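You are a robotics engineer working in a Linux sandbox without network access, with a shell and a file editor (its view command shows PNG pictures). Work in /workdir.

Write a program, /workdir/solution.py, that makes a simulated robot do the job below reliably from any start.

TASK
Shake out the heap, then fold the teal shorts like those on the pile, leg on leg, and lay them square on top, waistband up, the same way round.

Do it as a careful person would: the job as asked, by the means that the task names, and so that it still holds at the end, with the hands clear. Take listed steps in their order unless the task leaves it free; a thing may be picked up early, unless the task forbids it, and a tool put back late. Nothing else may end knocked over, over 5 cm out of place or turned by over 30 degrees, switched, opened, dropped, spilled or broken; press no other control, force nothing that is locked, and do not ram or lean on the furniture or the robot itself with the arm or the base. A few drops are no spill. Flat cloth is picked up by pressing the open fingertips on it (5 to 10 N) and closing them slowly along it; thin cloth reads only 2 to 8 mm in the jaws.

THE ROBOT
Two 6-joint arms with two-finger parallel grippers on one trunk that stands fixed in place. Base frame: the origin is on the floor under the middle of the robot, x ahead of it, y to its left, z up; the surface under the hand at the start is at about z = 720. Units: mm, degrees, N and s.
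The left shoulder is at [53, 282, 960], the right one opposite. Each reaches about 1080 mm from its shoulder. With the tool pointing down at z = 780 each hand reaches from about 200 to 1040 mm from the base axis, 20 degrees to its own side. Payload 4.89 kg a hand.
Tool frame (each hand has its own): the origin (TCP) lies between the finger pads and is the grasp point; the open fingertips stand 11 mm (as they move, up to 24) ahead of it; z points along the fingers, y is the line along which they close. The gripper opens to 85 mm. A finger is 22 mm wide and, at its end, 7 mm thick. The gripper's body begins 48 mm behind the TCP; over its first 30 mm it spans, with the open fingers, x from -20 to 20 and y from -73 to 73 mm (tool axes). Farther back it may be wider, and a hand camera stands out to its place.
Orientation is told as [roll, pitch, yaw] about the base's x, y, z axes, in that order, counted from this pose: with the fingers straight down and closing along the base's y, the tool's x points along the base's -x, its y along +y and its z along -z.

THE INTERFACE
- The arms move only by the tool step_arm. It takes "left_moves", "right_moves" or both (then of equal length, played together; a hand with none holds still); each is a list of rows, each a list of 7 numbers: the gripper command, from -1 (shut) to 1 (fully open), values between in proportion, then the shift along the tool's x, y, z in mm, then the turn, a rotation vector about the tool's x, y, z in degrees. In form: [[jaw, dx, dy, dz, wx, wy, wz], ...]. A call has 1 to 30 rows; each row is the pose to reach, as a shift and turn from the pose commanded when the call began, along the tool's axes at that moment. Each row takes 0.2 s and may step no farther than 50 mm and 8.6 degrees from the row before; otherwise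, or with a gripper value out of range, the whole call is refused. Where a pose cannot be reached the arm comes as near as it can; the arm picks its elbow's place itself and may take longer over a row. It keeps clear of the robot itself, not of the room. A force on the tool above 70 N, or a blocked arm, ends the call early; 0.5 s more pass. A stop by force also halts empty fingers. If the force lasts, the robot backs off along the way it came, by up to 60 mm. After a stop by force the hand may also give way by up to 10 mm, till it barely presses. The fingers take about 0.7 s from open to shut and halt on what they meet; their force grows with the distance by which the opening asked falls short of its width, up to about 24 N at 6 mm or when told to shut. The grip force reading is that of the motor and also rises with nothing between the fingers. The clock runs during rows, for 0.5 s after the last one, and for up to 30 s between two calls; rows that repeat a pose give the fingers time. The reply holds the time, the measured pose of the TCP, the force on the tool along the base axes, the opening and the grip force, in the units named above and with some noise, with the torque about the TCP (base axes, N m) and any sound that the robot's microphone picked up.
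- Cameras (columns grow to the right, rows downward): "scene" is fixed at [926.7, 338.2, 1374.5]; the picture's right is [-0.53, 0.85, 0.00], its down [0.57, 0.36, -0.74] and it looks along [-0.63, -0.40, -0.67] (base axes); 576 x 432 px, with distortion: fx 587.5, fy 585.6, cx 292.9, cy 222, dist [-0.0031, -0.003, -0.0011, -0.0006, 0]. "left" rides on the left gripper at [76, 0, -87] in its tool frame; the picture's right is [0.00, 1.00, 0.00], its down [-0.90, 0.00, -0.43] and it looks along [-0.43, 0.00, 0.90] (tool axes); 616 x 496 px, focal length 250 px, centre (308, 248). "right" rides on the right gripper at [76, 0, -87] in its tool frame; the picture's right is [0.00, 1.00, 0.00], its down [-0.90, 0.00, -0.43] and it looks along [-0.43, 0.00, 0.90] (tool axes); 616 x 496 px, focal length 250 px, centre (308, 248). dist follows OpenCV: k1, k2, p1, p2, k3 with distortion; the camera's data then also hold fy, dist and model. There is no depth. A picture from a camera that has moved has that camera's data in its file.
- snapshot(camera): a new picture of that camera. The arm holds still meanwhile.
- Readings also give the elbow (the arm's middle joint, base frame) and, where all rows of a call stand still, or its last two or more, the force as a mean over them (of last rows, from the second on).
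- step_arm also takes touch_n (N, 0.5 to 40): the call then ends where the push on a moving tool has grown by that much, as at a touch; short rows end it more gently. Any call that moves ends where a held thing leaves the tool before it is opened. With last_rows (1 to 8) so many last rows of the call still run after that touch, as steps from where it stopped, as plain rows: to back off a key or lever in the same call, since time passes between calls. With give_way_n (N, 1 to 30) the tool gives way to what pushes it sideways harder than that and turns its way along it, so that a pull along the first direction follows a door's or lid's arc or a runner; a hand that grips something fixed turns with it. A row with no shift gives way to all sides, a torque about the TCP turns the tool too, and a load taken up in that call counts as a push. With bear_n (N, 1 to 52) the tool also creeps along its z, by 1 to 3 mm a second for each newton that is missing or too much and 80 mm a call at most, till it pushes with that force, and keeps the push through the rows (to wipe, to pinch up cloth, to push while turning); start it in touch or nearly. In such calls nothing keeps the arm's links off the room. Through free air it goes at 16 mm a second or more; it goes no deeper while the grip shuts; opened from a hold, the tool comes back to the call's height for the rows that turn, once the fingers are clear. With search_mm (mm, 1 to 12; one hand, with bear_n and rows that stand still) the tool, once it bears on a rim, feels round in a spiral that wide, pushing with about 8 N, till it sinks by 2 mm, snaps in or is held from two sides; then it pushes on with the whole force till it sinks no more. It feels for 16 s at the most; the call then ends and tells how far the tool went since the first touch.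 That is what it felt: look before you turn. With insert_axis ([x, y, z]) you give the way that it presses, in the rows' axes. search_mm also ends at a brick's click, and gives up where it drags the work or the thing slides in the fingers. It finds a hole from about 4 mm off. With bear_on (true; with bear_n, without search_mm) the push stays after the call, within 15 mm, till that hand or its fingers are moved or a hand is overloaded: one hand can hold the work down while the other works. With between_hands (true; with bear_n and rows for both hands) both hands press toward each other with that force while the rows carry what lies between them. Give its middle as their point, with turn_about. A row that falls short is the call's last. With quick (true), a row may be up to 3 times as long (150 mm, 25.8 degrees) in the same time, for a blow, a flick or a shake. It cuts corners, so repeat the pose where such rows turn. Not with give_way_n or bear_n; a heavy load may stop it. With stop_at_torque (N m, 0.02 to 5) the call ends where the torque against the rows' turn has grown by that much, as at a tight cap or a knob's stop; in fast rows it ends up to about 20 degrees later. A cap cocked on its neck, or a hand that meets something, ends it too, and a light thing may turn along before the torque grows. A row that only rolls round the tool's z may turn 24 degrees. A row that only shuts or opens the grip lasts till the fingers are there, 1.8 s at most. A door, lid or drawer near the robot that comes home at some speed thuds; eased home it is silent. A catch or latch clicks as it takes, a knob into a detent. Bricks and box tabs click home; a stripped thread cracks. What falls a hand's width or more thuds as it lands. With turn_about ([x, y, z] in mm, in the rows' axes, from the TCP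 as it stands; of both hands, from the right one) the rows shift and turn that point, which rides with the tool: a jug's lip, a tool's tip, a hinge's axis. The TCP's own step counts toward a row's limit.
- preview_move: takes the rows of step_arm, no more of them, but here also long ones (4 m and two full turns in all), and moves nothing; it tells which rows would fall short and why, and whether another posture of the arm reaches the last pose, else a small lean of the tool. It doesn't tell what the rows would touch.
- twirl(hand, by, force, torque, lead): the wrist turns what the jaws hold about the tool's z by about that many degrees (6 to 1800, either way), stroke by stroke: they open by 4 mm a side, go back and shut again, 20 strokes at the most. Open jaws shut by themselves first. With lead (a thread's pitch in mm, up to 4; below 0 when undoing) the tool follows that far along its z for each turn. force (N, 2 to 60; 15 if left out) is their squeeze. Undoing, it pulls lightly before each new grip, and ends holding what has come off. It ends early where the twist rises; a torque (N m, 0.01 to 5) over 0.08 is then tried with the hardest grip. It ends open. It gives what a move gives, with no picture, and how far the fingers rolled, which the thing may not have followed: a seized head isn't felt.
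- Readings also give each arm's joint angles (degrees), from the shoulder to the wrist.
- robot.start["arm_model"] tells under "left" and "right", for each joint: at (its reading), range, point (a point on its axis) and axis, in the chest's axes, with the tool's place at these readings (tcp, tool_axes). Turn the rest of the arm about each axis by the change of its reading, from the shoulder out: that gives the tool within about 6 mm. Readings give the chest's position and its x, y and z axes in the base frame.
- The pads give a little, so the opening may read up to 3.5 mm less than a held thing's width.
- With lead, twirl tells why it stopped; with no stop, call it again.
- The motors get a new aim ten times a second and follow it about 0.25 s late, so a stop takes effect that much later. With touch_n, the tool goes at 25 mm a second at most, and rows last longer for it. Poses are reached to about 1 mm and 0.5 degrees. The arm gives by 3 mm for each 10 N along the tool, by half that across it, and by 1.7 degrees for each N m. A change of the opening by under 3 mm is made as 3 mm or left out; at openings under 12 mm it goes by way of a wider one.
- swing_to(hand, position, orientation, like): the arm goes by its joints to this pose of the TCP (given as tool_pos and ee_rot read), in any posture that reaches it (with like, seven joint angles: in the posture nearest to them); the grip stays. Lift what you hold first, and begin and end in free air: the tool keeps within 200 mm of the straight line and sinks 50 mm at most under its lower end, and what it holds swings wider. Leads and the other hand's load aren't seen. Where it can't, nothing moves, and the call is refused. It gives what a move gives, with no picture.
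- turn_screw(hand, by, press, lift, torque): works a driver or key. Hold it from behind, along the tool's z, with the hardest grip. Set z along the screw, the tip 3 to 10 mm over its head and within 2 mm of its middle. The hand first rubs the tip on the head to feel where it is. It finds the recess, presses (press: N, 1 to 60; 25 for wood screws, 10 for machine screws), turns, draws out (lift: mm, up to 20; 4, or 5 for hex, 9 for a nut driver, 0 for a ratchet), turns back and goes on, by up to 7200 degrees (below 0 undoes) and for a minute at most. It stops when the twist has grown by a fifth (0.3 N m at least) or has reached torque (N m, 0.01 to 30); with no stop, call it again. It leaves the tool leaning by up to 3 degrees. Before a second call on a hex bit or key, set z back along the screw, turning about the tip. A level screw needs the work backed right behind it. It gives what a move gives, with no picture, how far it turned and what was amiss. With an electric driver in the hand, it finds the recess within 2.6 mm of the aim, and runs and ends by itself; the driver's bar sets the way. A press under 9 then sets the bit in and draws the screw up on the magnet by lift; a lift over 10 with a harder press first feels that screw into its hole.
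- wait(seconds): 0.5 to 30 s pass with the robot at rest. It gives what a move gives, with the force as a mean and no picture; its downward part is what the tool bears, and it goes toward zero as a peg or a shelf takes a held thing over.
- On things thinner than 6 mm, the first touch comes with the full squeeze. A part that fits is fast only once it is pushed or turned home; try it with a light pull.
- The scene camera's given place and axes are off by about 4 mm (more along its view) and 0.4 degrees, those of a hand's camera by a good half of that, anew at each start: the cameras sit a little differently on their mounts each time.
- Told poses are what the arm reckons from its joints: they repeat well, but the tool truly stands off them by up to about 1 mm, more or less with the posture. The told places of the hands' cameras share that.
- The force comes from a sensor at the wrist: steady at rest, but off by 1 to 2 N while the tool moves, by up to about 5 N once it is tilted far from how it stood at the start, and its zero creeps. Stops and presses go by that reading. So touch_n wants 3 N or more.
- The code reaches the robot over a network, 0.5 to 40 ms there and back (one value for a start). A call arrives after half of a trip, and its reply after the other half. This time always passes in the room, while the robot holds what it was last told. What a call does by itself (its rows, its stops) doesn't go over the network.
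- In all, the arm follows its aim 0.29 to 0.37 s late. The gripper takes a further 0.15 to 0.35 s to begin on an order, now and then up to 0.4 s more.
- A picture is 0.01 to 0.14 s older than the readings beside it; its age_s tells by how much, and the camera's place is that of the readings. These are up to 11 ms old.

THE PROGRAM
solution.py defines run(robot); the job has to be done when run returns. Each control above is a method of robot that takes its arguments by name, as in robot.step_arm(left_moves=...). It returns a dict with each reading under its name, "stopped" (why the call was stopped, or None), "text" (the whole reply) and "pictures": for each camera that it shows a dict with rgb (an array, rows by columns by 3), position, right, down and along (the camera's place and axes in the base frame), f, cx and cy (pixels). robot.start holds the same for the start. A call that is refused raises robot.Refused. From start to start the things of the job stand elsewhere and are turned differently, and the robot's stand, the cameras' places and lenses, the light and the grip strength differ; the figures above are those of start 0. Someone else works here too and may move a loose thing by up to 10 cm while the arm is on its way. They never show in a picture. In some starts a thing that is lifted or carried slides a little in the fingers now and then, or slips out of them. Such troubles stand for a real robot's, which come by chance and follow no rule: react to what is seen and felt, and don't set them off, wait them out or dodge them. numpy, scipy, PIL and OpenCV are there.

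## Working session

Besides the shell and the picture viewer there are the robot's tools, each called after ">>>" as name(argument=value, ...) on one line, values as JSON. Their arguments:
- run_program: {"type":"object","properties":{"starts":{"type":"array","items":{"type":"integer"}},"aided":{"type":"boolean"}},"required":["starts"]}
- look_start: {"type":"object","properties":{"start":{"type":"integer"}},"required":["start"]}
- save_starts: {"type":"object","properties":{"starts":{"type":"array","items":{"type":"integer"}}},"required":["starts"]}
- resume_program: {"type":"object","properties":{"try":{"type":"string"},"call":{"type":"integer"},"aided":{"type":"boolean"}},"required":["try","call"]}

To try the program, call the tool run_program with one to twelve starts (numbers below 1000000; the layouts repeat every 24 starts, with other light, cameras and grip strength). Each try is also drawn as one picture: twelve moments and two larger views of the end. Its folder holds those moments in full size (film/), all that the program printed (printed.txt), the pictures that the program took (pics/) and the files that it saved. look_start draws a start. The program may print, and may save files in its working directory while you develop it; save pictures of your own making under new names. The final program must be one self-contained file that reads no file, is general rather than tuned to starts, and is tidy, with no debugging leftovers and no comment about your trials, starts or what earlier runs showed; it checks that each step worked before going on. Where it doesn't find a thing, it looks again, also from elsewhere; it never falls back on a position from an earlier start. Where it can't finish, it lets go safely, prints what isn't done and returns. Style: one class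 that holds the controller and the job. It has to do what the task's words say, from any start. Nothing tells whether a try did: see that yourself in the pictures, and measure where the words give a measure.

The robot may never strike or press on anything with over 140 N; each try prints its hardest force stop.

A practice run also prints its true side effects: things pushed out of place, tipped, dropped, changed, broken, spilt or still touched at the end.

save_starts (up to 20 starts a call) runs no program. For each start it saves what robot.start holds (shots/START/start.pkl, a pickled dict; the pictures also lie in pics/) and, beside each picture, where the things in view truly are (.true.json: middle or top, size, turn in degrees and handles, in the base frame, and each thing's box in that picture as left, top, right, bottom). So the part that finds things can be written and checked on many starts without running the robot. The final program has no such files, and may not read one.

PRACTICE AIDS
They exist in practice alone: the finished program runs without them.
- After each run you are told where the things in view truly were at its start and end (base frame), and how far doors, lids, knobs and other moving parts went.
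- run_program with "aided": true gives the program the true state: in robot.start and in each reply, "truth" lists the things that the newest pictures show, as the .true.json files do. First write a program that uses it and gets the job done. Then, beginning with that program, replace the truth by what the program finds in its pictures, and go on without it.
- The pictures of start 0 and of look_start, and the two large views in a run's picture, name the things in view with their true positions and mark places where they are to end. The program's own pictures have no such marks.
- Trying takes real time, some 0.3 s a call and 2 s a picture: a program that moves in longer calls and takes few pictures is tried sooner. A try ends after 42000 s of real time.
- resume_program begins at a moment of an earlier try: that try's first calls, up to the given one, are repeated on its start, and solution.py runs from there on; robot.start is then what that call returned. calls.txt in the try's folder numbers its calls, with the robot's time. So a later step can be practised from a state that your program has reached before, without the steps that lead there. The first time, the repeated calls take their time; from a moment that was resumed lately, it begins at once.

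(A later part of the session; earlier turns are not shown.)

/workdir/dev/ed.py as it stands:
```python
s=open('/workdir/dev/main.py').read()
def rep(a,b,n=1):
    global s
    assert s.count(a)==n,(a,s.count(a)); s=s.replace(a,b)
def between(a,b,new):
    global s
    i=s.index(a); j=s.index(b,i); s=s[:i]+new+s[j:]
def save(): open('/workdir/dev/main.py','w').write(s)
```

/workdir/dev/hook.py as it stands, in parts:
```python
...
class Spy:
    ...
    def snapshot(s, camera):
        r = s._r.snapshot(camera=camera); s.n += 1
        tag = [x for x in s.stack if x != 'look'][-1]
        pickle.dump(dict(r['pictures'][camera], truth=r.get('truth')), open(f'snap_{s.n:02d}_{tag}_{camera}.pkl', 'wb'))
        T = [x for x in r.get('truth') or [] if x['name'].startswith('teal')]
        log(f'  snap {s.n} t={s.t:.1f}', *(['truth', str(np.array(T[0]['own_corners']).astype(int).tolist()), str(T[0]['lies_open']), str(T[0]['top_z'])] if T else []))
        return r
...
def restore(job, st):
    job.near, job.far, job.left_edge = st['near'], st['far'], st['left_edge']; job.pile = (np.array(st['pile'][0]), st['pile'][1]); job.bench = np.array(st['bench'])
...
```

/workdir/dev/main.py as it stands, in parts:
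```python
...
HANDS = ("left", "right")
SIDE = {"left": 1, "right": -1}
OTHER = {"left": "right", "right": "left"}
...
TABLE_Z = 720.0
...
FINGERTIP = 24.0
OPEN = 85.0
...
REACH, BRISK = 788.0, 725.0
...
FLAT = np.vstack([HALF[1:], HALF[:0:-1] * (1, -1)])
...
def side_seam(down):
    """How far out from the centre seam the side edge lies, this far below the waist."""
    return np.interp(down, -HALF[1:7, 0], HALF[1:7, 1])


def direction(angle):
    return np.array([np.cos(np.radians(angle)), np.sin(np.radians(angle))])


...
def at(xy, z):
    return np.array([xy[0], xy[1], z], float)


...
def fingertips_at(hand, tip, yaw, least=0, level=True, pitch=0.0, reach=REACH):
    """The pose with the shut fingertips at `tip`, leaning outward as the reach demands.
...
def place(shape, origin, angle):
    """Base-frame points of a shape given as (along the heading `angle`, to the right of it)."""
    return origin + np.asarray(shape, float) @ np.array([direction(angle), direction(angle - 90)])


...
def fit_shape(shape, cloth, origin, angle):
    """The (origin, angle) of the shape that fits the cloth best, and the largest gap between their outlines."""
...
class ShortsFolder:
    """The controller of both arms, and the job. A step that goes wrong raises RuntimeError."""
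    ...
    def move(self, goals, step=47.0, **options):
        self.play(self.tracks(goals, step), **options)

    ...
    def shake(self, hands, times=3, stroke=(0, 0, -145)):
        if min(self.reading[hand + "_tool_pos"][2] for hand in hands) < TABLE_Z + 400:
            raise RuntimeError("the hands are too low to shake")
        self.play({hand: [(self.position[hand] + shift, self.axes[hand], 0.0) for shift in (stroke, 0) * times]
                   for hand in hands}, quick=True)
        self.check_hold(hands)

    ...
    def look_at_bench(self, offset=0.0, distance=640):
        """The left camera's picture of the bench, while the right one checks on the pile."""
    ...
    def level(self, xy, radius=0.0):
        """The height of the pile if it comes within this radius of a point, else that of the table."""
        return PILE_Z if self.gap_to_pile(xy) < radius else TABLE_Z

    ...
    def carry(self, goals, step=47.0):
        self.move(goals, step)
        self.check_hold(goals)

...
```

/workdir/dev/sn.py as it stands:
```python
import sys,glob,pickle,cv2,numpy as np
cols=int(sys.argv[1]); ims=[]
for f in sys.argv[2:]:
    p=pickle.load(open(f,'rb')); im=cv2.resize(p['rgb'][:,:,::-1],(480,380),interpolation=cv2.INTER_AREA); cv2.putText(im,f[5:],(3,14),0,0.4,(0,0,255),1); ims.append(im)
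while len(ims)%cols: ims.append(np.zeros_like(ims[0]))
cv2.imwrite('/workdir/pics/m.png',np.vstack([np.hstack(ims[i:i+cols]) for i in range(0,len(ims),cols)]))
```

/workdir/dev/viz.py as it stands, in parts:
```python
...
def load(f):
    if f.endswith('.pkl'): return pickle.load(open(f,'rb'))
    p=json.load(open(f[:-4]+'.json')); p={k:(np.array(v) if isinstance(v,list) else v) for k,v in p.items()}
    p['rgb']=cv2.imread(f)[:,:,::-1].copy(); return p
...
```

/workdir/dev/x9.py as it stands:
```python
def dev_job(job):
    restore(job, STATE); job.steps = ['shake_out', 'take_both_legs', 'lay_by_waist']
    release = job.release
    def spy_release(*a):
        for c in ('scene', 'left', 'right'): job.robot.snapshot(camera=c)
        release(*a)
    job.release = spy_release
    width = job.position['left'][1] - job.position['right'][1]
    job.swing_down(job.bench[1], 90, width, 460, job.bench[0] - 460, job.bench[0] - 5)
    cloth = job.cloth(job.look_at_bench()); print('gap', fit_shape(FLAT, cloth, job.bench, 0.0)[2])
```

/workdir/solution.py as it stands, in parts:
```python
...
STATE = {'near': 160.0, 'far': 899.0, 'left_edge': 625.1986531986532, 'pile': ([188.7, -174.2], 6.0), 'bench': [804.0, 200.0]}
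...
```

>>> resume_program(try="058_start235", call=112)

```text
start 235: the program ran to its end; ended at 165 s after 20 calls; force stops 0; side effects: none; picture: runs/062_start235/film.png
truly, at the start (base frame, mm): teal shorts middle [577.0, 116.0, 752.0], its own corners (two of the hem, then the upper outer ends) [[568.0, 164.0, 721.0], [469.0, 113.0, 721.0], [498.0, 1.0, 725.0], [634.0, 33.0, 723.0]], the middle of its top edge [514.0, 62.0, 721.0], 18% lying open; folded grey shorts middle [335.0, -306.0, 744.0], turned -83.0 degrees; folded blue shorts middle [326.0, -306.0, 728.0], turned -84.0 degrees
truly, at the end (base frame, mm): teal shorts middle [586.0, 204.0, 725.0], its own corners (two of the hem, then the upper outer ends) [[333.0, 405.0, 739.0], [350.0, -77.0, 731.0], [820.0, 24.0, 732.0], [819.0, 387.0, 731.0]], the middle of its top edge [823.0, 207.0, 722.0], 87% lying open; folded grey shorts middle [335.0, -306.0, 744.0], turned -83.0 degrees; folded blue shorts middle [326.0, -306.0, 728.0], turned -84.0 degrees
gap 65.807482848612
```

```bash
cd /workdir; cat runs/062_start235/log.txt | cut -c1-200; tail -22 runs/062_start235/calls.txt; python3 dev/sn.py 3 runs/061_start235/snap_0[4-9]* runs/062_start235/snap_0[1-3]*
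```

```text
151.1-153.5 shake ((left, right)) -> None w (2.70, 4.80)
  swing took 3.30
  snap 1 t=158.6
  snap 2 t=158.6
  snap 3 t=158.6
148.4-161.6 swing_down (200, 90, 329, 460, 344, 799) -> None
  snap 4 t=165.1
  snap 5 t=165.1
  fit FLAT ([817, 198], -0.77, 66)
111 146.7 s preview_move
112 148.4 s step_arm
113 148.4 s preview_move
114 151.1 s step_arm
115 151.1 s preview_move
116 153.5 s step_arm
117 153.5 s preview_move
118 155.3 s step_arm
119 155.4 s preview_move
120 158.6 s step_arm
121 158.6 s snapshot
122 158.6 s snapshot
123 158.6 s snapshot
124 158.7 s preview_move
125 160.3 s step_arm
126 160.3 s preview_move
127 161.6 s step_arm
128 161.6 s preview_move
129 161.6 s preview_move
130 165.1 s step_arm
131 165.1 s snapshot
132 165.1 s snapshot
```

View /workdir/pics/m.png

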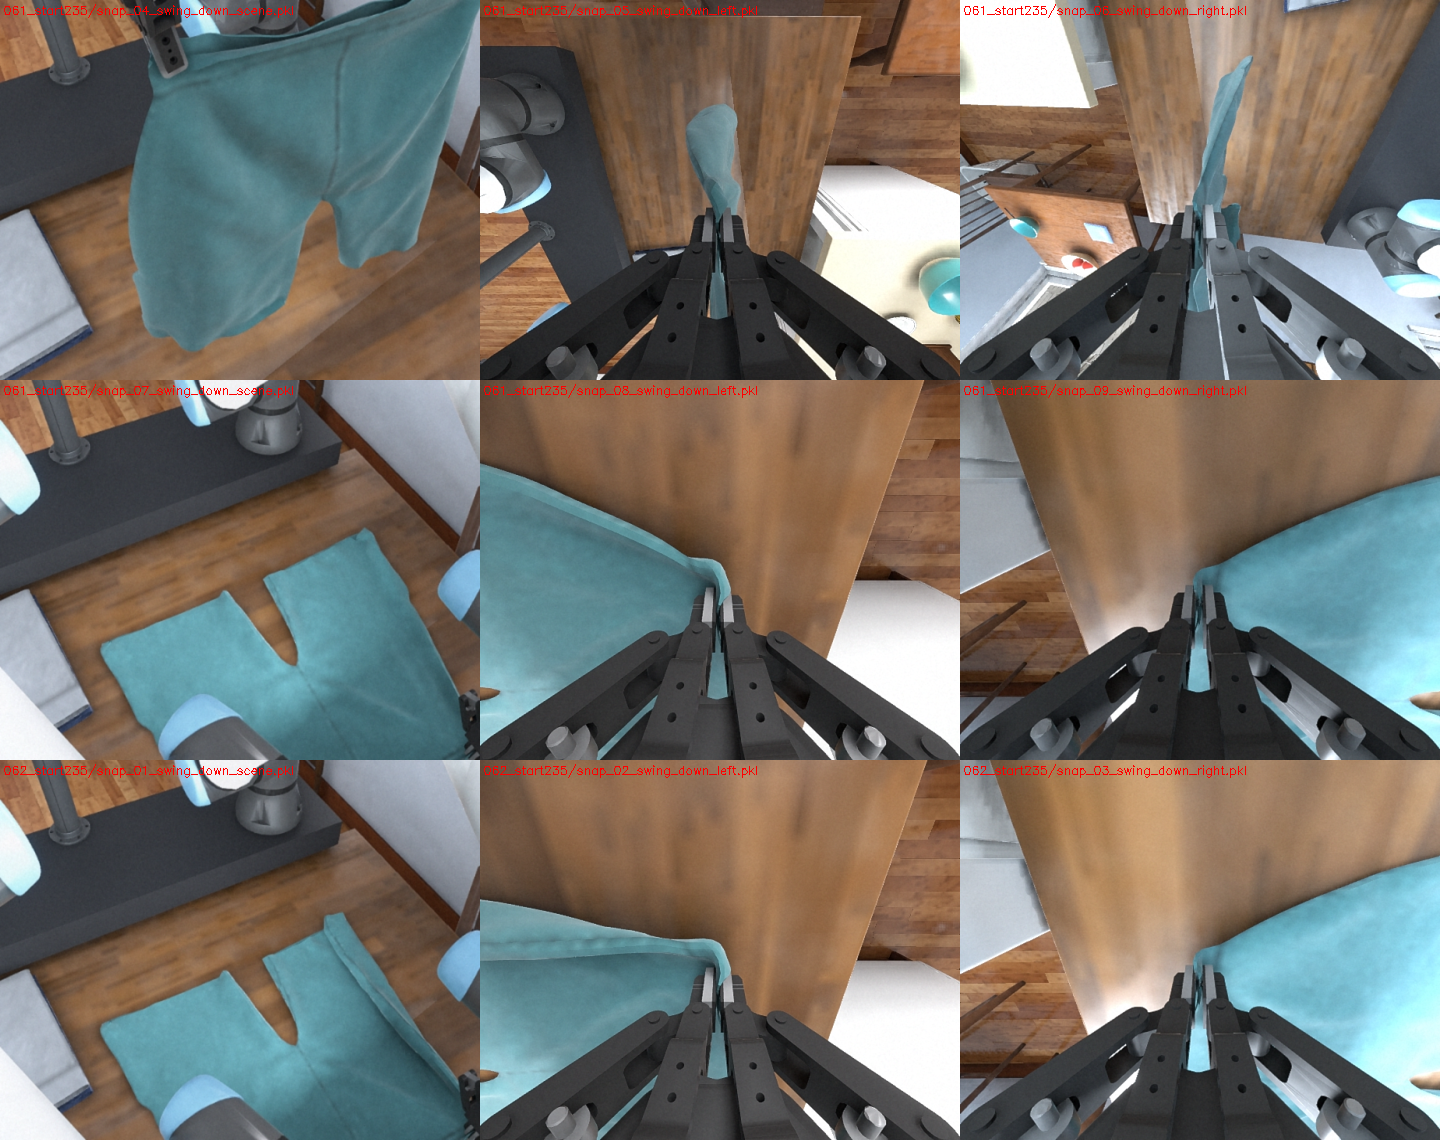

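View /workdir/runs/062_start235/film.png

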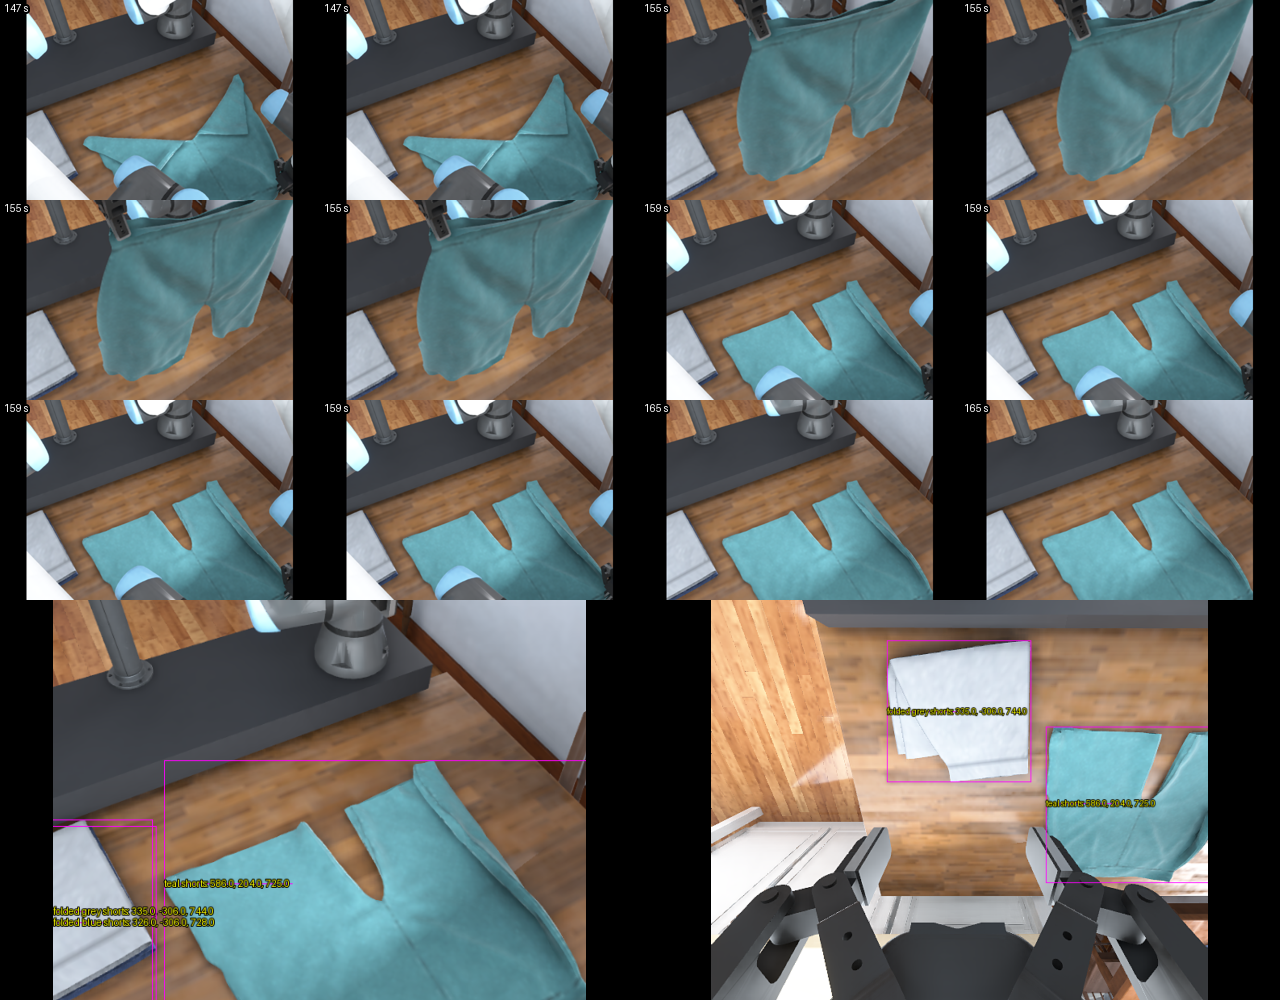

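```bash
cd /workdir; sed -i 's/job.bench\[1\], 90, width/job.bench[1], 115, width/' dev/x9.py
cat dev/main.py dev/hook.py dev/state235.txt dev/x9.py > solution.py
```

```text
(no output)
```

>>> resume_program(try="058_start235", call=112)

```text
start 235: the program ran to its end; ended at 167 s after 20 calls; force stops 0; side effects: none; picture: runs/063_start235/film.png
truly, at the start (base frame, mm): teal shorts middle [577.0, 116.0, 752.0], its own corners (two of the hem, then the upper outer ends) [[568.0, 164.0, 721.0], [469.0, 113.0, 721.0], [498.0, 1.0, 725.0], [634.0, 33.0, 723.0]], the middle of its top edge [514.0, 62.0, 721.0], 18% lying open; folded grey shorts middle [335.0, -306.0, 744.0], turned -83.0 degrees; folded blue shorts middle [326.0, -306.0, 728.0], turned -84.0 degrees
truly, at the end (base frame, mm): teal shorts middle [591.0, 205.0, 725.0], its own corners (two of the hem, then the upper outer ends) [[339.0, 414.0, 740.0], [356.0, -78.0, 731.0], [823.0, 27.0, 732.0], [823.0, 386.0, 729.0]], the middle of its top edge [825.0, 208.0, 723.0], 86% lying open; folded grey shorts middle [335.0, -306.0, 744.0], turned -83.0 degrees; folded blue shorts middle [326.0, -306.0, 728.0], turned -84.0 degrees
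gap 58.02142284006167
```

```bash
cd /workdir; cp dev/x9.py dev/x10.py; sed -i 's/job.bench\[1\], 115, width/job.bench[1], 90, width/' dev/x10.py
cat >> dev/x10.py <<'EOF'
def held(y, yaw, stages):
    out = {}
    for hand in HANDS:
        out[hand] = []
        for x, apart, height, reach in stages:
            tip = at((x, y + SIDE[hand] * apart / 2), TABLE_Z + height)
            pitch = 30 * np.clip((480 - height) / 200, 0, 1)
            out[hand].append((*fingertips_at(hand, tip, -SIDE[hand] * yaw, level=False, reach=reach, pitch=pitch), 0.0))
    return out
ShortsFolder.held = staticmethod(held)
EOF
```

```text
(no output)
```

```bash
cd /workdir; sed -i 's/job.bench\[1\], 115, width, 460, job.bench\[0\] - 460/job.bench[1], 90, width, 460, job.bench[0] - 370/' dev/x9.py
cat dev/main.py dev/hook.py dev/state235.txt dev/x9.py > solution.py
```

```text
(no output)
```

>>> resume_program(try="058_start235", call=112)

```text
start 235: the program ran to its end; ended at 165 s after 20 calls; force stops 0; side effects: none; picture: runs/064_start235/film.png
truly, at the start (base frame, mm): teal shorts middle [577.0, 116.0, 752.0], its own corners (two of the hem, then the upper outer ends) [[568.0, 164.0, 721.0], [469.0, 113.0, 721.0], [498.0, 1.0, 725.0], [634.0, 33.0, 723.0]], the middle of its top edge [514.0, 62.0, 721.0], 18% lying open; folded grey shorts middle [335.0, -306.0, 744.0], turned -83.0 degrees; folded blue shorts middle [326.0, -306.0, 728.0], turned -84.0 degrees
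truly, at the end (base frame, mm): teal shorts middle [626.0, 202.0, 727.0], its own corners (two of the hem, then the upper outer ends) [[376.0, 396.0, 735.0], [393.0, -65.0, 731.0], [832.0, 37.0, 725.0], [814.0, 377.0, 725.0]], the middle of its top edge [803.0, 208.0, 723.0], 76% lying open; folded grey shorts middle [335.0, -306.0, 744.0], turned -83.0 degrees; folded blue shorts middle [326.0, -306.0, 728.0], turned -84.0 degrees
gap 79.50591024591778
```

```bash
cd /workdir; cat dev/main.py dev/hook.py dev/state235.txt dev/x10.py > solution.py
```

```text
(no output)
```

>>> resume_program(try="058_start235", call=112)

```text
start 235: the program ran to its end; ended at 155 s after 6 calls; force stops 0; side effects: wj shorts is still touched; picture: runs/065_start235/film.png
truly, at the start (base frame, mm): teal shorts middle [577.0, 116.0, 752.0], its own corners (two of the hem, then the upper outer ends) [[568.0, 164.0, 721.0], [469.0, 113.0, 721.0], [498.0, 1.0, 725.0], [634.0, 33.0, 723.0]], the middle of its top edge [514.0, 62.0, 721.0], 18% lying open; folded grey shorts middle [335.0, -306.0, 744.0], turned -83.0 degrees; folded blue shorts middle [326.0, -306.0, 728.0], turned -84.0 degrees
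truly, at the end (base frame, mm): teal shorts middle [555.0, 205.0, 1036.0], its own corners (two of the hem, then the upper outer ends) [[485.0, 400.0, 790.0], [517.0, -49.0, 795.0], [552.0, 26.0, 1268.0], [560.0, 382.0, 1261.0]], the middle of its top edge [578.0, 207.0, 1255.0], 10% lying open
EXC a hand would come too near to the furniture
```

```bash
cd /workdir; grep -h "swing took" runs/06[345]_start235/log.txt; python3 dev/sn.py 3 runs/06[345]_start235/snap_0[1-3]*
```

```text
  swing took 4.00
  swing took 3.30
```

View /workdir/pics/m.png

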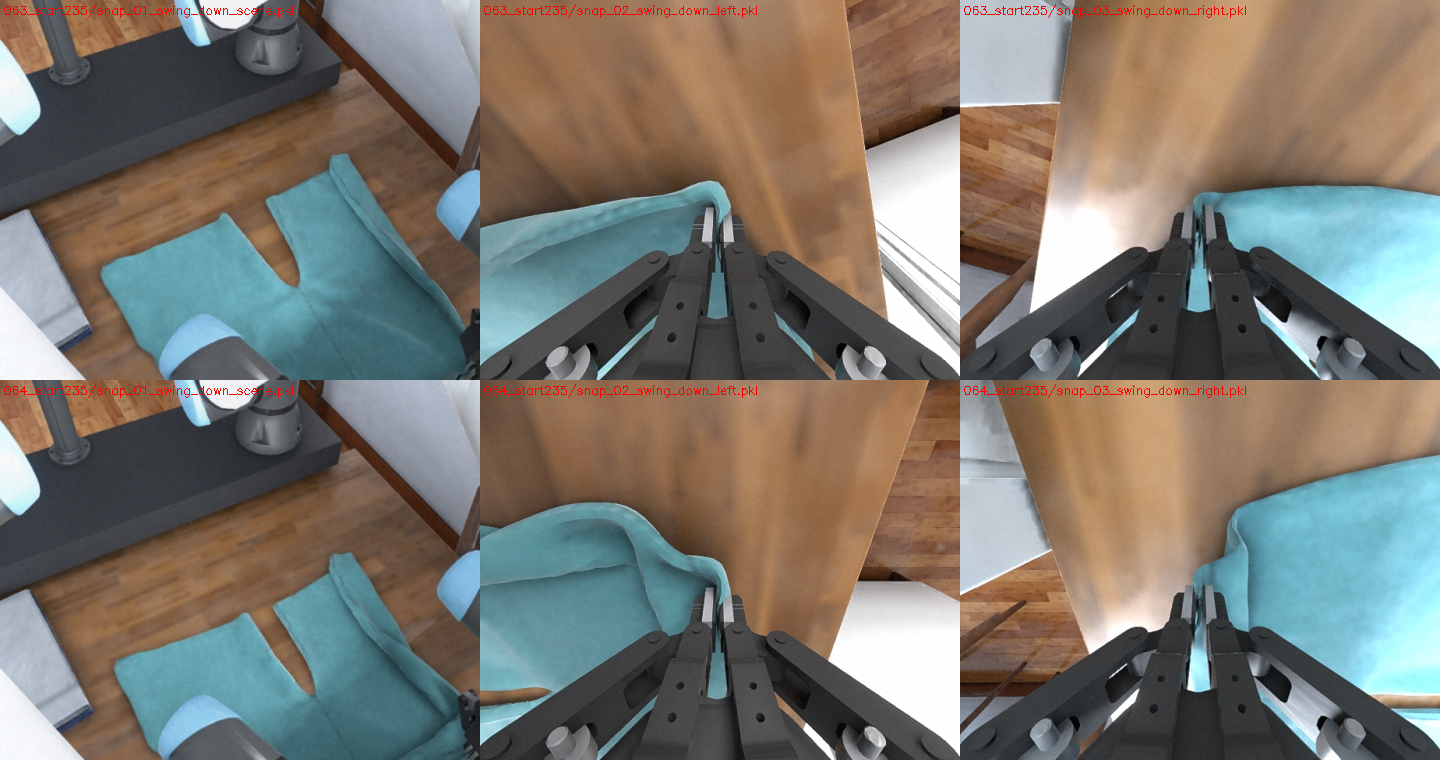

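```bash
cd /workdir; cat > dev/x11.py <<'EOF'
def dev_job(job):
    restore(job, STATE)
    width = job.position['left'][1] - job.position['right'][1]
    y = job.bench[1]; x = job.bench[0] - 250
    def pose(height, pitch=0, roll=0, yaw=90, extra=0):
        out = {}
        for hand in HANDS:
            tip = at((x, y + SIDE[hand] * (width + extra) / 2), TABLE_Z + height)
            p, axes = fingertips_at(hand, tip, -SIDE[hand] * yaw, level=False, reach=BRISK, pitch=pitch)
            if hand == 'left':
                axes = Rotation.from_euler('x', roll, degrees=True).as_matrix() @ axes
            out[hand] = (tip - FINGERTIP * axes[:, 2], axes, 0.0)
        return out
    def tell(tag):
        r = job.robot._r.snapshot(camera='scene')
        T = [t for t in r['truth'] if t['name'].startswith('teal')][0]; C = np.array(T['own_corners'])[:2]; C = C[np.argsort(-C[:, 1])]
        print(tag, 'left dx %.0f out %.0f | right dx %.0f out %.0f' % (C[0, 0] - x, C[0, 1] - y, C[1, 0] - x, y - C[1, 1]), 'F', job.reading['left_ft_force'])
    for v in VARIANTS:
        job.carry(pose(620, **v)); 
        if v is VARIANTS[0]: tell('before')
        job.shake(HANDS)
        job.carry({h: [p] * 5 for h, p in pose(535, **v).items()}); tell(str(v))
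VARIANTS = [dict(pitch=-25), {}, dict(roll=-20), {}, dict(roll=20), {}, dict(extra=8), dict(extra=-25), dict(pitch=-25), dict(yaw=60)]
EOF
cat dev/main.py dev/hook.py dev/state235.txt dev/x11.py > solution.py
```

```text
(no output)
```

>>> resume_program(try="058_start235", call=112, aided=true)

```text
start 235: the program ran to its end; ended at 206 s after 71 calls; force stops 0; side effects: wj shorts is still touched; picture: runs/066_start235/film.png
truly, at the start (base frame, mm): teal shorts middle [577.0, 116.0, 752.0], its own corners (two of the hem, then the upper outer ends) [[568.0, 164.0, 721.0], [469.0, 113.0, 721.0], [498.0, 1.0, 725.0], [634.0, 33.0, 723.0]], the middle of its top edge [514.0, 62.0, 721.0], 18% lying open; folded grey shorts middle [335.0, -306.0, 744.0], turned -83.0 degrees; folded blue shorts middle [326.0, -306.0, 728.0], turned -84.0 degrees
truly, at the end (base frame, mm): teal shorts middle [550.0, 205.0, 1035.0], its own corners (two of the hem, then the upper outer ends) [[478.0, 358.0, 790.0], [490.0, -3.0, 790.0], [549.0, 25.0, 1266.0], [552.0, 379.0, 1260.0]], the middle of its top edge [577.0, 206.0, 1254.0], 9% lying open
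before left dx -133 out 186 | right dx -67 out 254 F [-0.1, 1.0, -2.1]
{'pitch': -25} left dx -71 out 186 | right dx -32 out 269 F [-0.3, 0.7, -1.6]
{} left dx -76 out 191 | right dx -50 out 231 F [-0.3, -0.1, -1.6]
{'roll': -20} left dx -67 out 190 | right dx -47 out 237 F [-0.4, 0.1, -2.1]
{} left dx -76 out 193 | right dx -49 out 235 F [-0.3, -0.1, -1.5]
{'roll': 20} left dx -69 out 181 | right dx -49 out 236 F [-0.6, -0.9, -2.4]
{} left dx -73 out 185 | right dx -52 out 236 F [-0.5, -0.3, -1.3]
{'extra': 8} left dx -77 out 195 | right dx -48 out 240 F [-0.4, -2.2, -1.7]
{'extra': -25} left dx -67 out 161 | right dx -56 out 212 F [-0.6, 0.1, -1.7]
{'pitch': -25} left dx -69 out 187 | right dx -34 out 264 F [-0.4, 0.7, -1.8]
{'yaw': 60} left dx -76 out 158 | right dx -64 out 203 F [-0.5, -0.5, -2.1]
```

```bash
cd /workdir; sed -i 's/^VARIANTS.*/VARIANTS = [dict(yaw=120, extra=6), dict(yaw=120, pitch=-25, extra=6), dict(yaw=140, extra=6), dict(yaw=140, pitch=-25, extra=6), dict(yaw=115, pitch=25, extra=6), dict(yaw=115, extra=14), dict(yaw=90)]/' dev/x11.py
cat dev/main.py dev/hook.py dev/state235.txt dev/x11.py > solution.py
```

```text
(no output)
```

>>> resume_program(try="058_start235", call=112, aided=true)

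```text
start 235: the program ran to its end; ended at 191 s after 50 calls; force stops 0; side effects: wj shorts is still touched; picture: runs/067_start235/film.png
truly, at the start (base frame, mm): teal shorts middle [577.0, 116.0, 752.0], its own corners (two of the hem, then the upper outer ends) [[568.0, 164.0, 721.0], [469.0, 113.0, 721.0], [498.0, 1.0, 725.0], [634.0, 33.0, 723.0]], the middle of its top edge [514.0, 62.0, 721.0], 18% lying open; folded grey shorts middle [335.0, -306.0, 744.0], turned -83.0 degrees; folded blue shorts middle [326.0, -306.0, 728.0], turned -84.0 degrees
truly, at the end (base frame, mm): teal shorts middle [552.0, 206.0, 1035.0], its own corners (two of the hem, then the upper outer ends) [[481.0, 372.0, 791.0], [509.0, -48.0, 795.0], [554.0, 27.0, 1267.0], [560.0, 381.0, 1262.0]], the middle of its top edge [580.0, 208.0, 1247.0], 10% lying open
before left dx -115 out 225 | right dx -11 out 261 F [0.2, -3.2, -1.9]
{'yaw': 120, 'extra': 6} left dx -39 out 214 | right dx 31 out 249 F [-0.2, -2.9, -1.3]
{'yaw': 120, 'pitch': -25, 'extra': 6} left dx -66 out 207 | right dx 35 out 248 F [-0.3, -0.8, -1.5]
{'yaw': 140, 'extra': 6} left dx -48 out 215 | right dx 52 out 230 F [-0.4, -5.4, -1.9]
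{'yaw': 140, 'pitch': -25, 'extra': 6} left dx -52 out 196 | right dx 41 out 238 F [-0.3, -3.6, -1.7]
{'yaw': 115, 'pitch': 25, 'extra': 6} left dx -66 out 203 | right dx 19 out 229 F [-0.3, -1.4, -1.9]
{'yaw': 115, 'extra': 14} left dx -70 out 203 | right dx 26 out 242 F [-0.7, -4.5, -1.5]
{'yaw': 90} left dx -73 out 172 | right dx -45 out 248 F [-0.4, -0.1, -1.9]
```

```bash
cd /workdir; cat > /tmp/e.py <<'EOF'
exec(open('/workdir/dev/ed.py').read())
between('    def smooth_edge(self','    # ------------------------------------------------------------------ onto the pile','''    def stroke(self, hand, origin, angle, down, inset, height):
        """Stroke the edge on this hand's side outward from `inset` within it; the other hand steadies the middle."""
        side, helper = -SIDE[hand], OTHER[hand]

        def pose(hand, out, height):
            spot = place([(-down, side * out)], origin, angle)[0]
            tip = at(spot, self.level(spot, 55) + height)
            axes = fingertips_at(hand, tip, angle - SIDE[hand] * 90, 15)[1]
            return tip - 11 * axes[:, 2], axes, OPEN

        steady, edge = 25, side_seam(down)
        first = max(edge - inset, steady + 108)
        self.move({helper: [pose(helper, steady, level) for level in (90, 25, min(height - 7, 8))],
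                   hand: [pose(hand, first, level) for level in (90, 30, height + 3)]})
        self.move({hand: [pose(hand, out, height) for out in (first + 15, edge + 8)]}, touch_n=8)
        for hand in (hand, helper):
            slacken = 25 * direction(angle - SIDE[hand] * 90)
            self.move({hand: (self.position[hand] + at(slacken, 55),)})

    def open_flap(self, origin, angle):
        self.stroke("left", origin, angle, 240, 130, 8)

    def smooth_edge(self, origin, angle, down):
        self.stroke("right", origin, angle, down, 95, 15 if down > 200 else 17)

''')
save()
EOF
python3 /tmp/e.py; cat > dev/x12.py <<'EOF'
def dev_job(job):
    restore(job, STATE)
    cloth = job.cloth(job.robot.snapshot(camera='left')['pictures']['left'])
    for k in range(2):
        origin, angle, gap = fit_shape(FLAT, cloth, job.bench, 0.0); print('gap', gap)
        if gap < 30: return
        job.open_flap(origin, angle)
        cloth = job.cloth(job.look_at_bench())
    print('gap', fit_shape(FLAT, cloth, job.bench, 0.0)[2])
EOF
cat dev/main.py dev/hook.py dev/state235.txt dev/x12.py > solution.py
```

```text
(no output)
```

>>> resume_program(try="062_start235", call=132)

```text
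start 235: the program ran to its end; ended at 181 s after 14 calls; force stops 0; side effects: none; picture: runs/068_start235/film.png
truly, at the start (base frame, mm): teal shorts middle [577.0, 116.0, 752.0], its own corners (two of the hem, then the upper outer ends) [[568.0, 164.0, 721.0], [469.0, 113.0, 721.0], [498.0, 1.0, 725.0], [634.0, 33.0, 723.0]], the middle of its top edge [514.0, 62.0, 721.0], 18% lying open; folded grey shorts middle [335.0, -306.0, 744.0], turned -83.0 degrees; folded blue shorts middle [326.0, -306.0, 728.0], turned -84.0 degrees
truly, at the end (base frame, mm): teal shorts middle [586.0, 211.0, 724.0], its own corners (two of the hem, then the upper outer ends) [[351.0, 506.0, 724.0], [351.0, -77.0, 731.0], [819.0, 27.0, 732.0], [816.0, 389.0, 731.0]], the middle of its top edge [823.0, 209.0, 722.0], 94% lying open; folded grey shorts middle [335.0, -306.0, 744.0], turned -83.0 degrees; folded blue shorts middle [326.0, -306.0, 728.0], turned -84.0 degrees
gap 65.59733982809841
gap 13.793134615651393
```

```bash
cd /workdir; cat runs/068_start235/log.txt | cut -c1-200; python3 dev/sn.py 2 runs/068_start235/snap_0[12]*
cat > /tmp/t.py <<'EOF'
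import sys,glob,json,numpy as np,pickle,cv2; sys.path.insert(0,'/workdir/dev')
import main as M
class R: start={h+k:v for h in M.HANDS for k,v in (('_tool_pos',[0,0,0]),('_ee_rot',[0,0,0]),('_width',85))}; Refused=KeyError
FLAPPED=np.c_[M.FLAT[:,0],np.maximum(M.FLAT[:,1],M.FLAT[:,0]/9-M.WAIST)]
def pic(f):
    j=json.load(open(f[:-4]+'.json')); p={k:(np.array(v,float) if isinstance(v,list) else v) for k,v in j.items()}
    p['rgb']=cv2.imread(f)[:,:,::-1].copy(); return p
for e in pickle.load(open('/workdir/dev/rid.pkl','rb')):
    if e['kind']!='flat': continue
    job=M.ShortsFolder(R); job.pile=e['pile']; job.bench=e['bench']; c=job.cloth(e['pic'])
    print(e['name'],'flat %.0f flapped %.0f'%(e['g'],M.fit_shape(FLAPPED,c,job.bench,0.)[2]))
EOF
python3 /tmp/t.py
```

```text
  snap 1 t=165.1
  fit FLAT ([817, 198], -0.77, 66)
165.1-177.5 stroke (left, [817, 198], -0.77, 240, 130, 8) -> None
165.1-177.5 open_flap ([817, 198], -0.77) -> None
  snap 2 t=181.4
  snap 3 t=181.4
  fit FLAT ([817, 204], -0.29, 14)
058_start224 169 flat 22 flapped 57
058_start225 168 flat 22 flapped 47
058_start226 234 flat 19 flapped 54
058_start227 151 flat 20 flapped 51
058_start228 119 flat 16 flapped 58
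058_start229 268 flat 22 flapped 51
058_start230 199 flat 80 flapped 23
058_start230 273 flat 22 flapped 48
058_start231 150 flat 18 flapped 56
058_start232 151 flat 77 flapped 25
058_start232 225 flat 23 flapped 44
058_start232 473 flat 78 flapped 22
058_start232 544 flat 23 flapped 48
058_start233 118 flat 19 flapped 50
058_start234 199 flat 86 flapped 46
058_start234 309 flat 38 flapped 39
058_start234 335 flat 36 flapped 47
058_start235 150 flat 62 flapped 19
058_start235 225 flat 74 flapped 28
058_start235 298 flat 74 flapped 21
058_start235 513 flat 70 flapped 24
058_start235 584 flat 76 flapped 32
058_start235 917 flat 71 flapped 15
058_start235 986 flat 24 flapped 49
```

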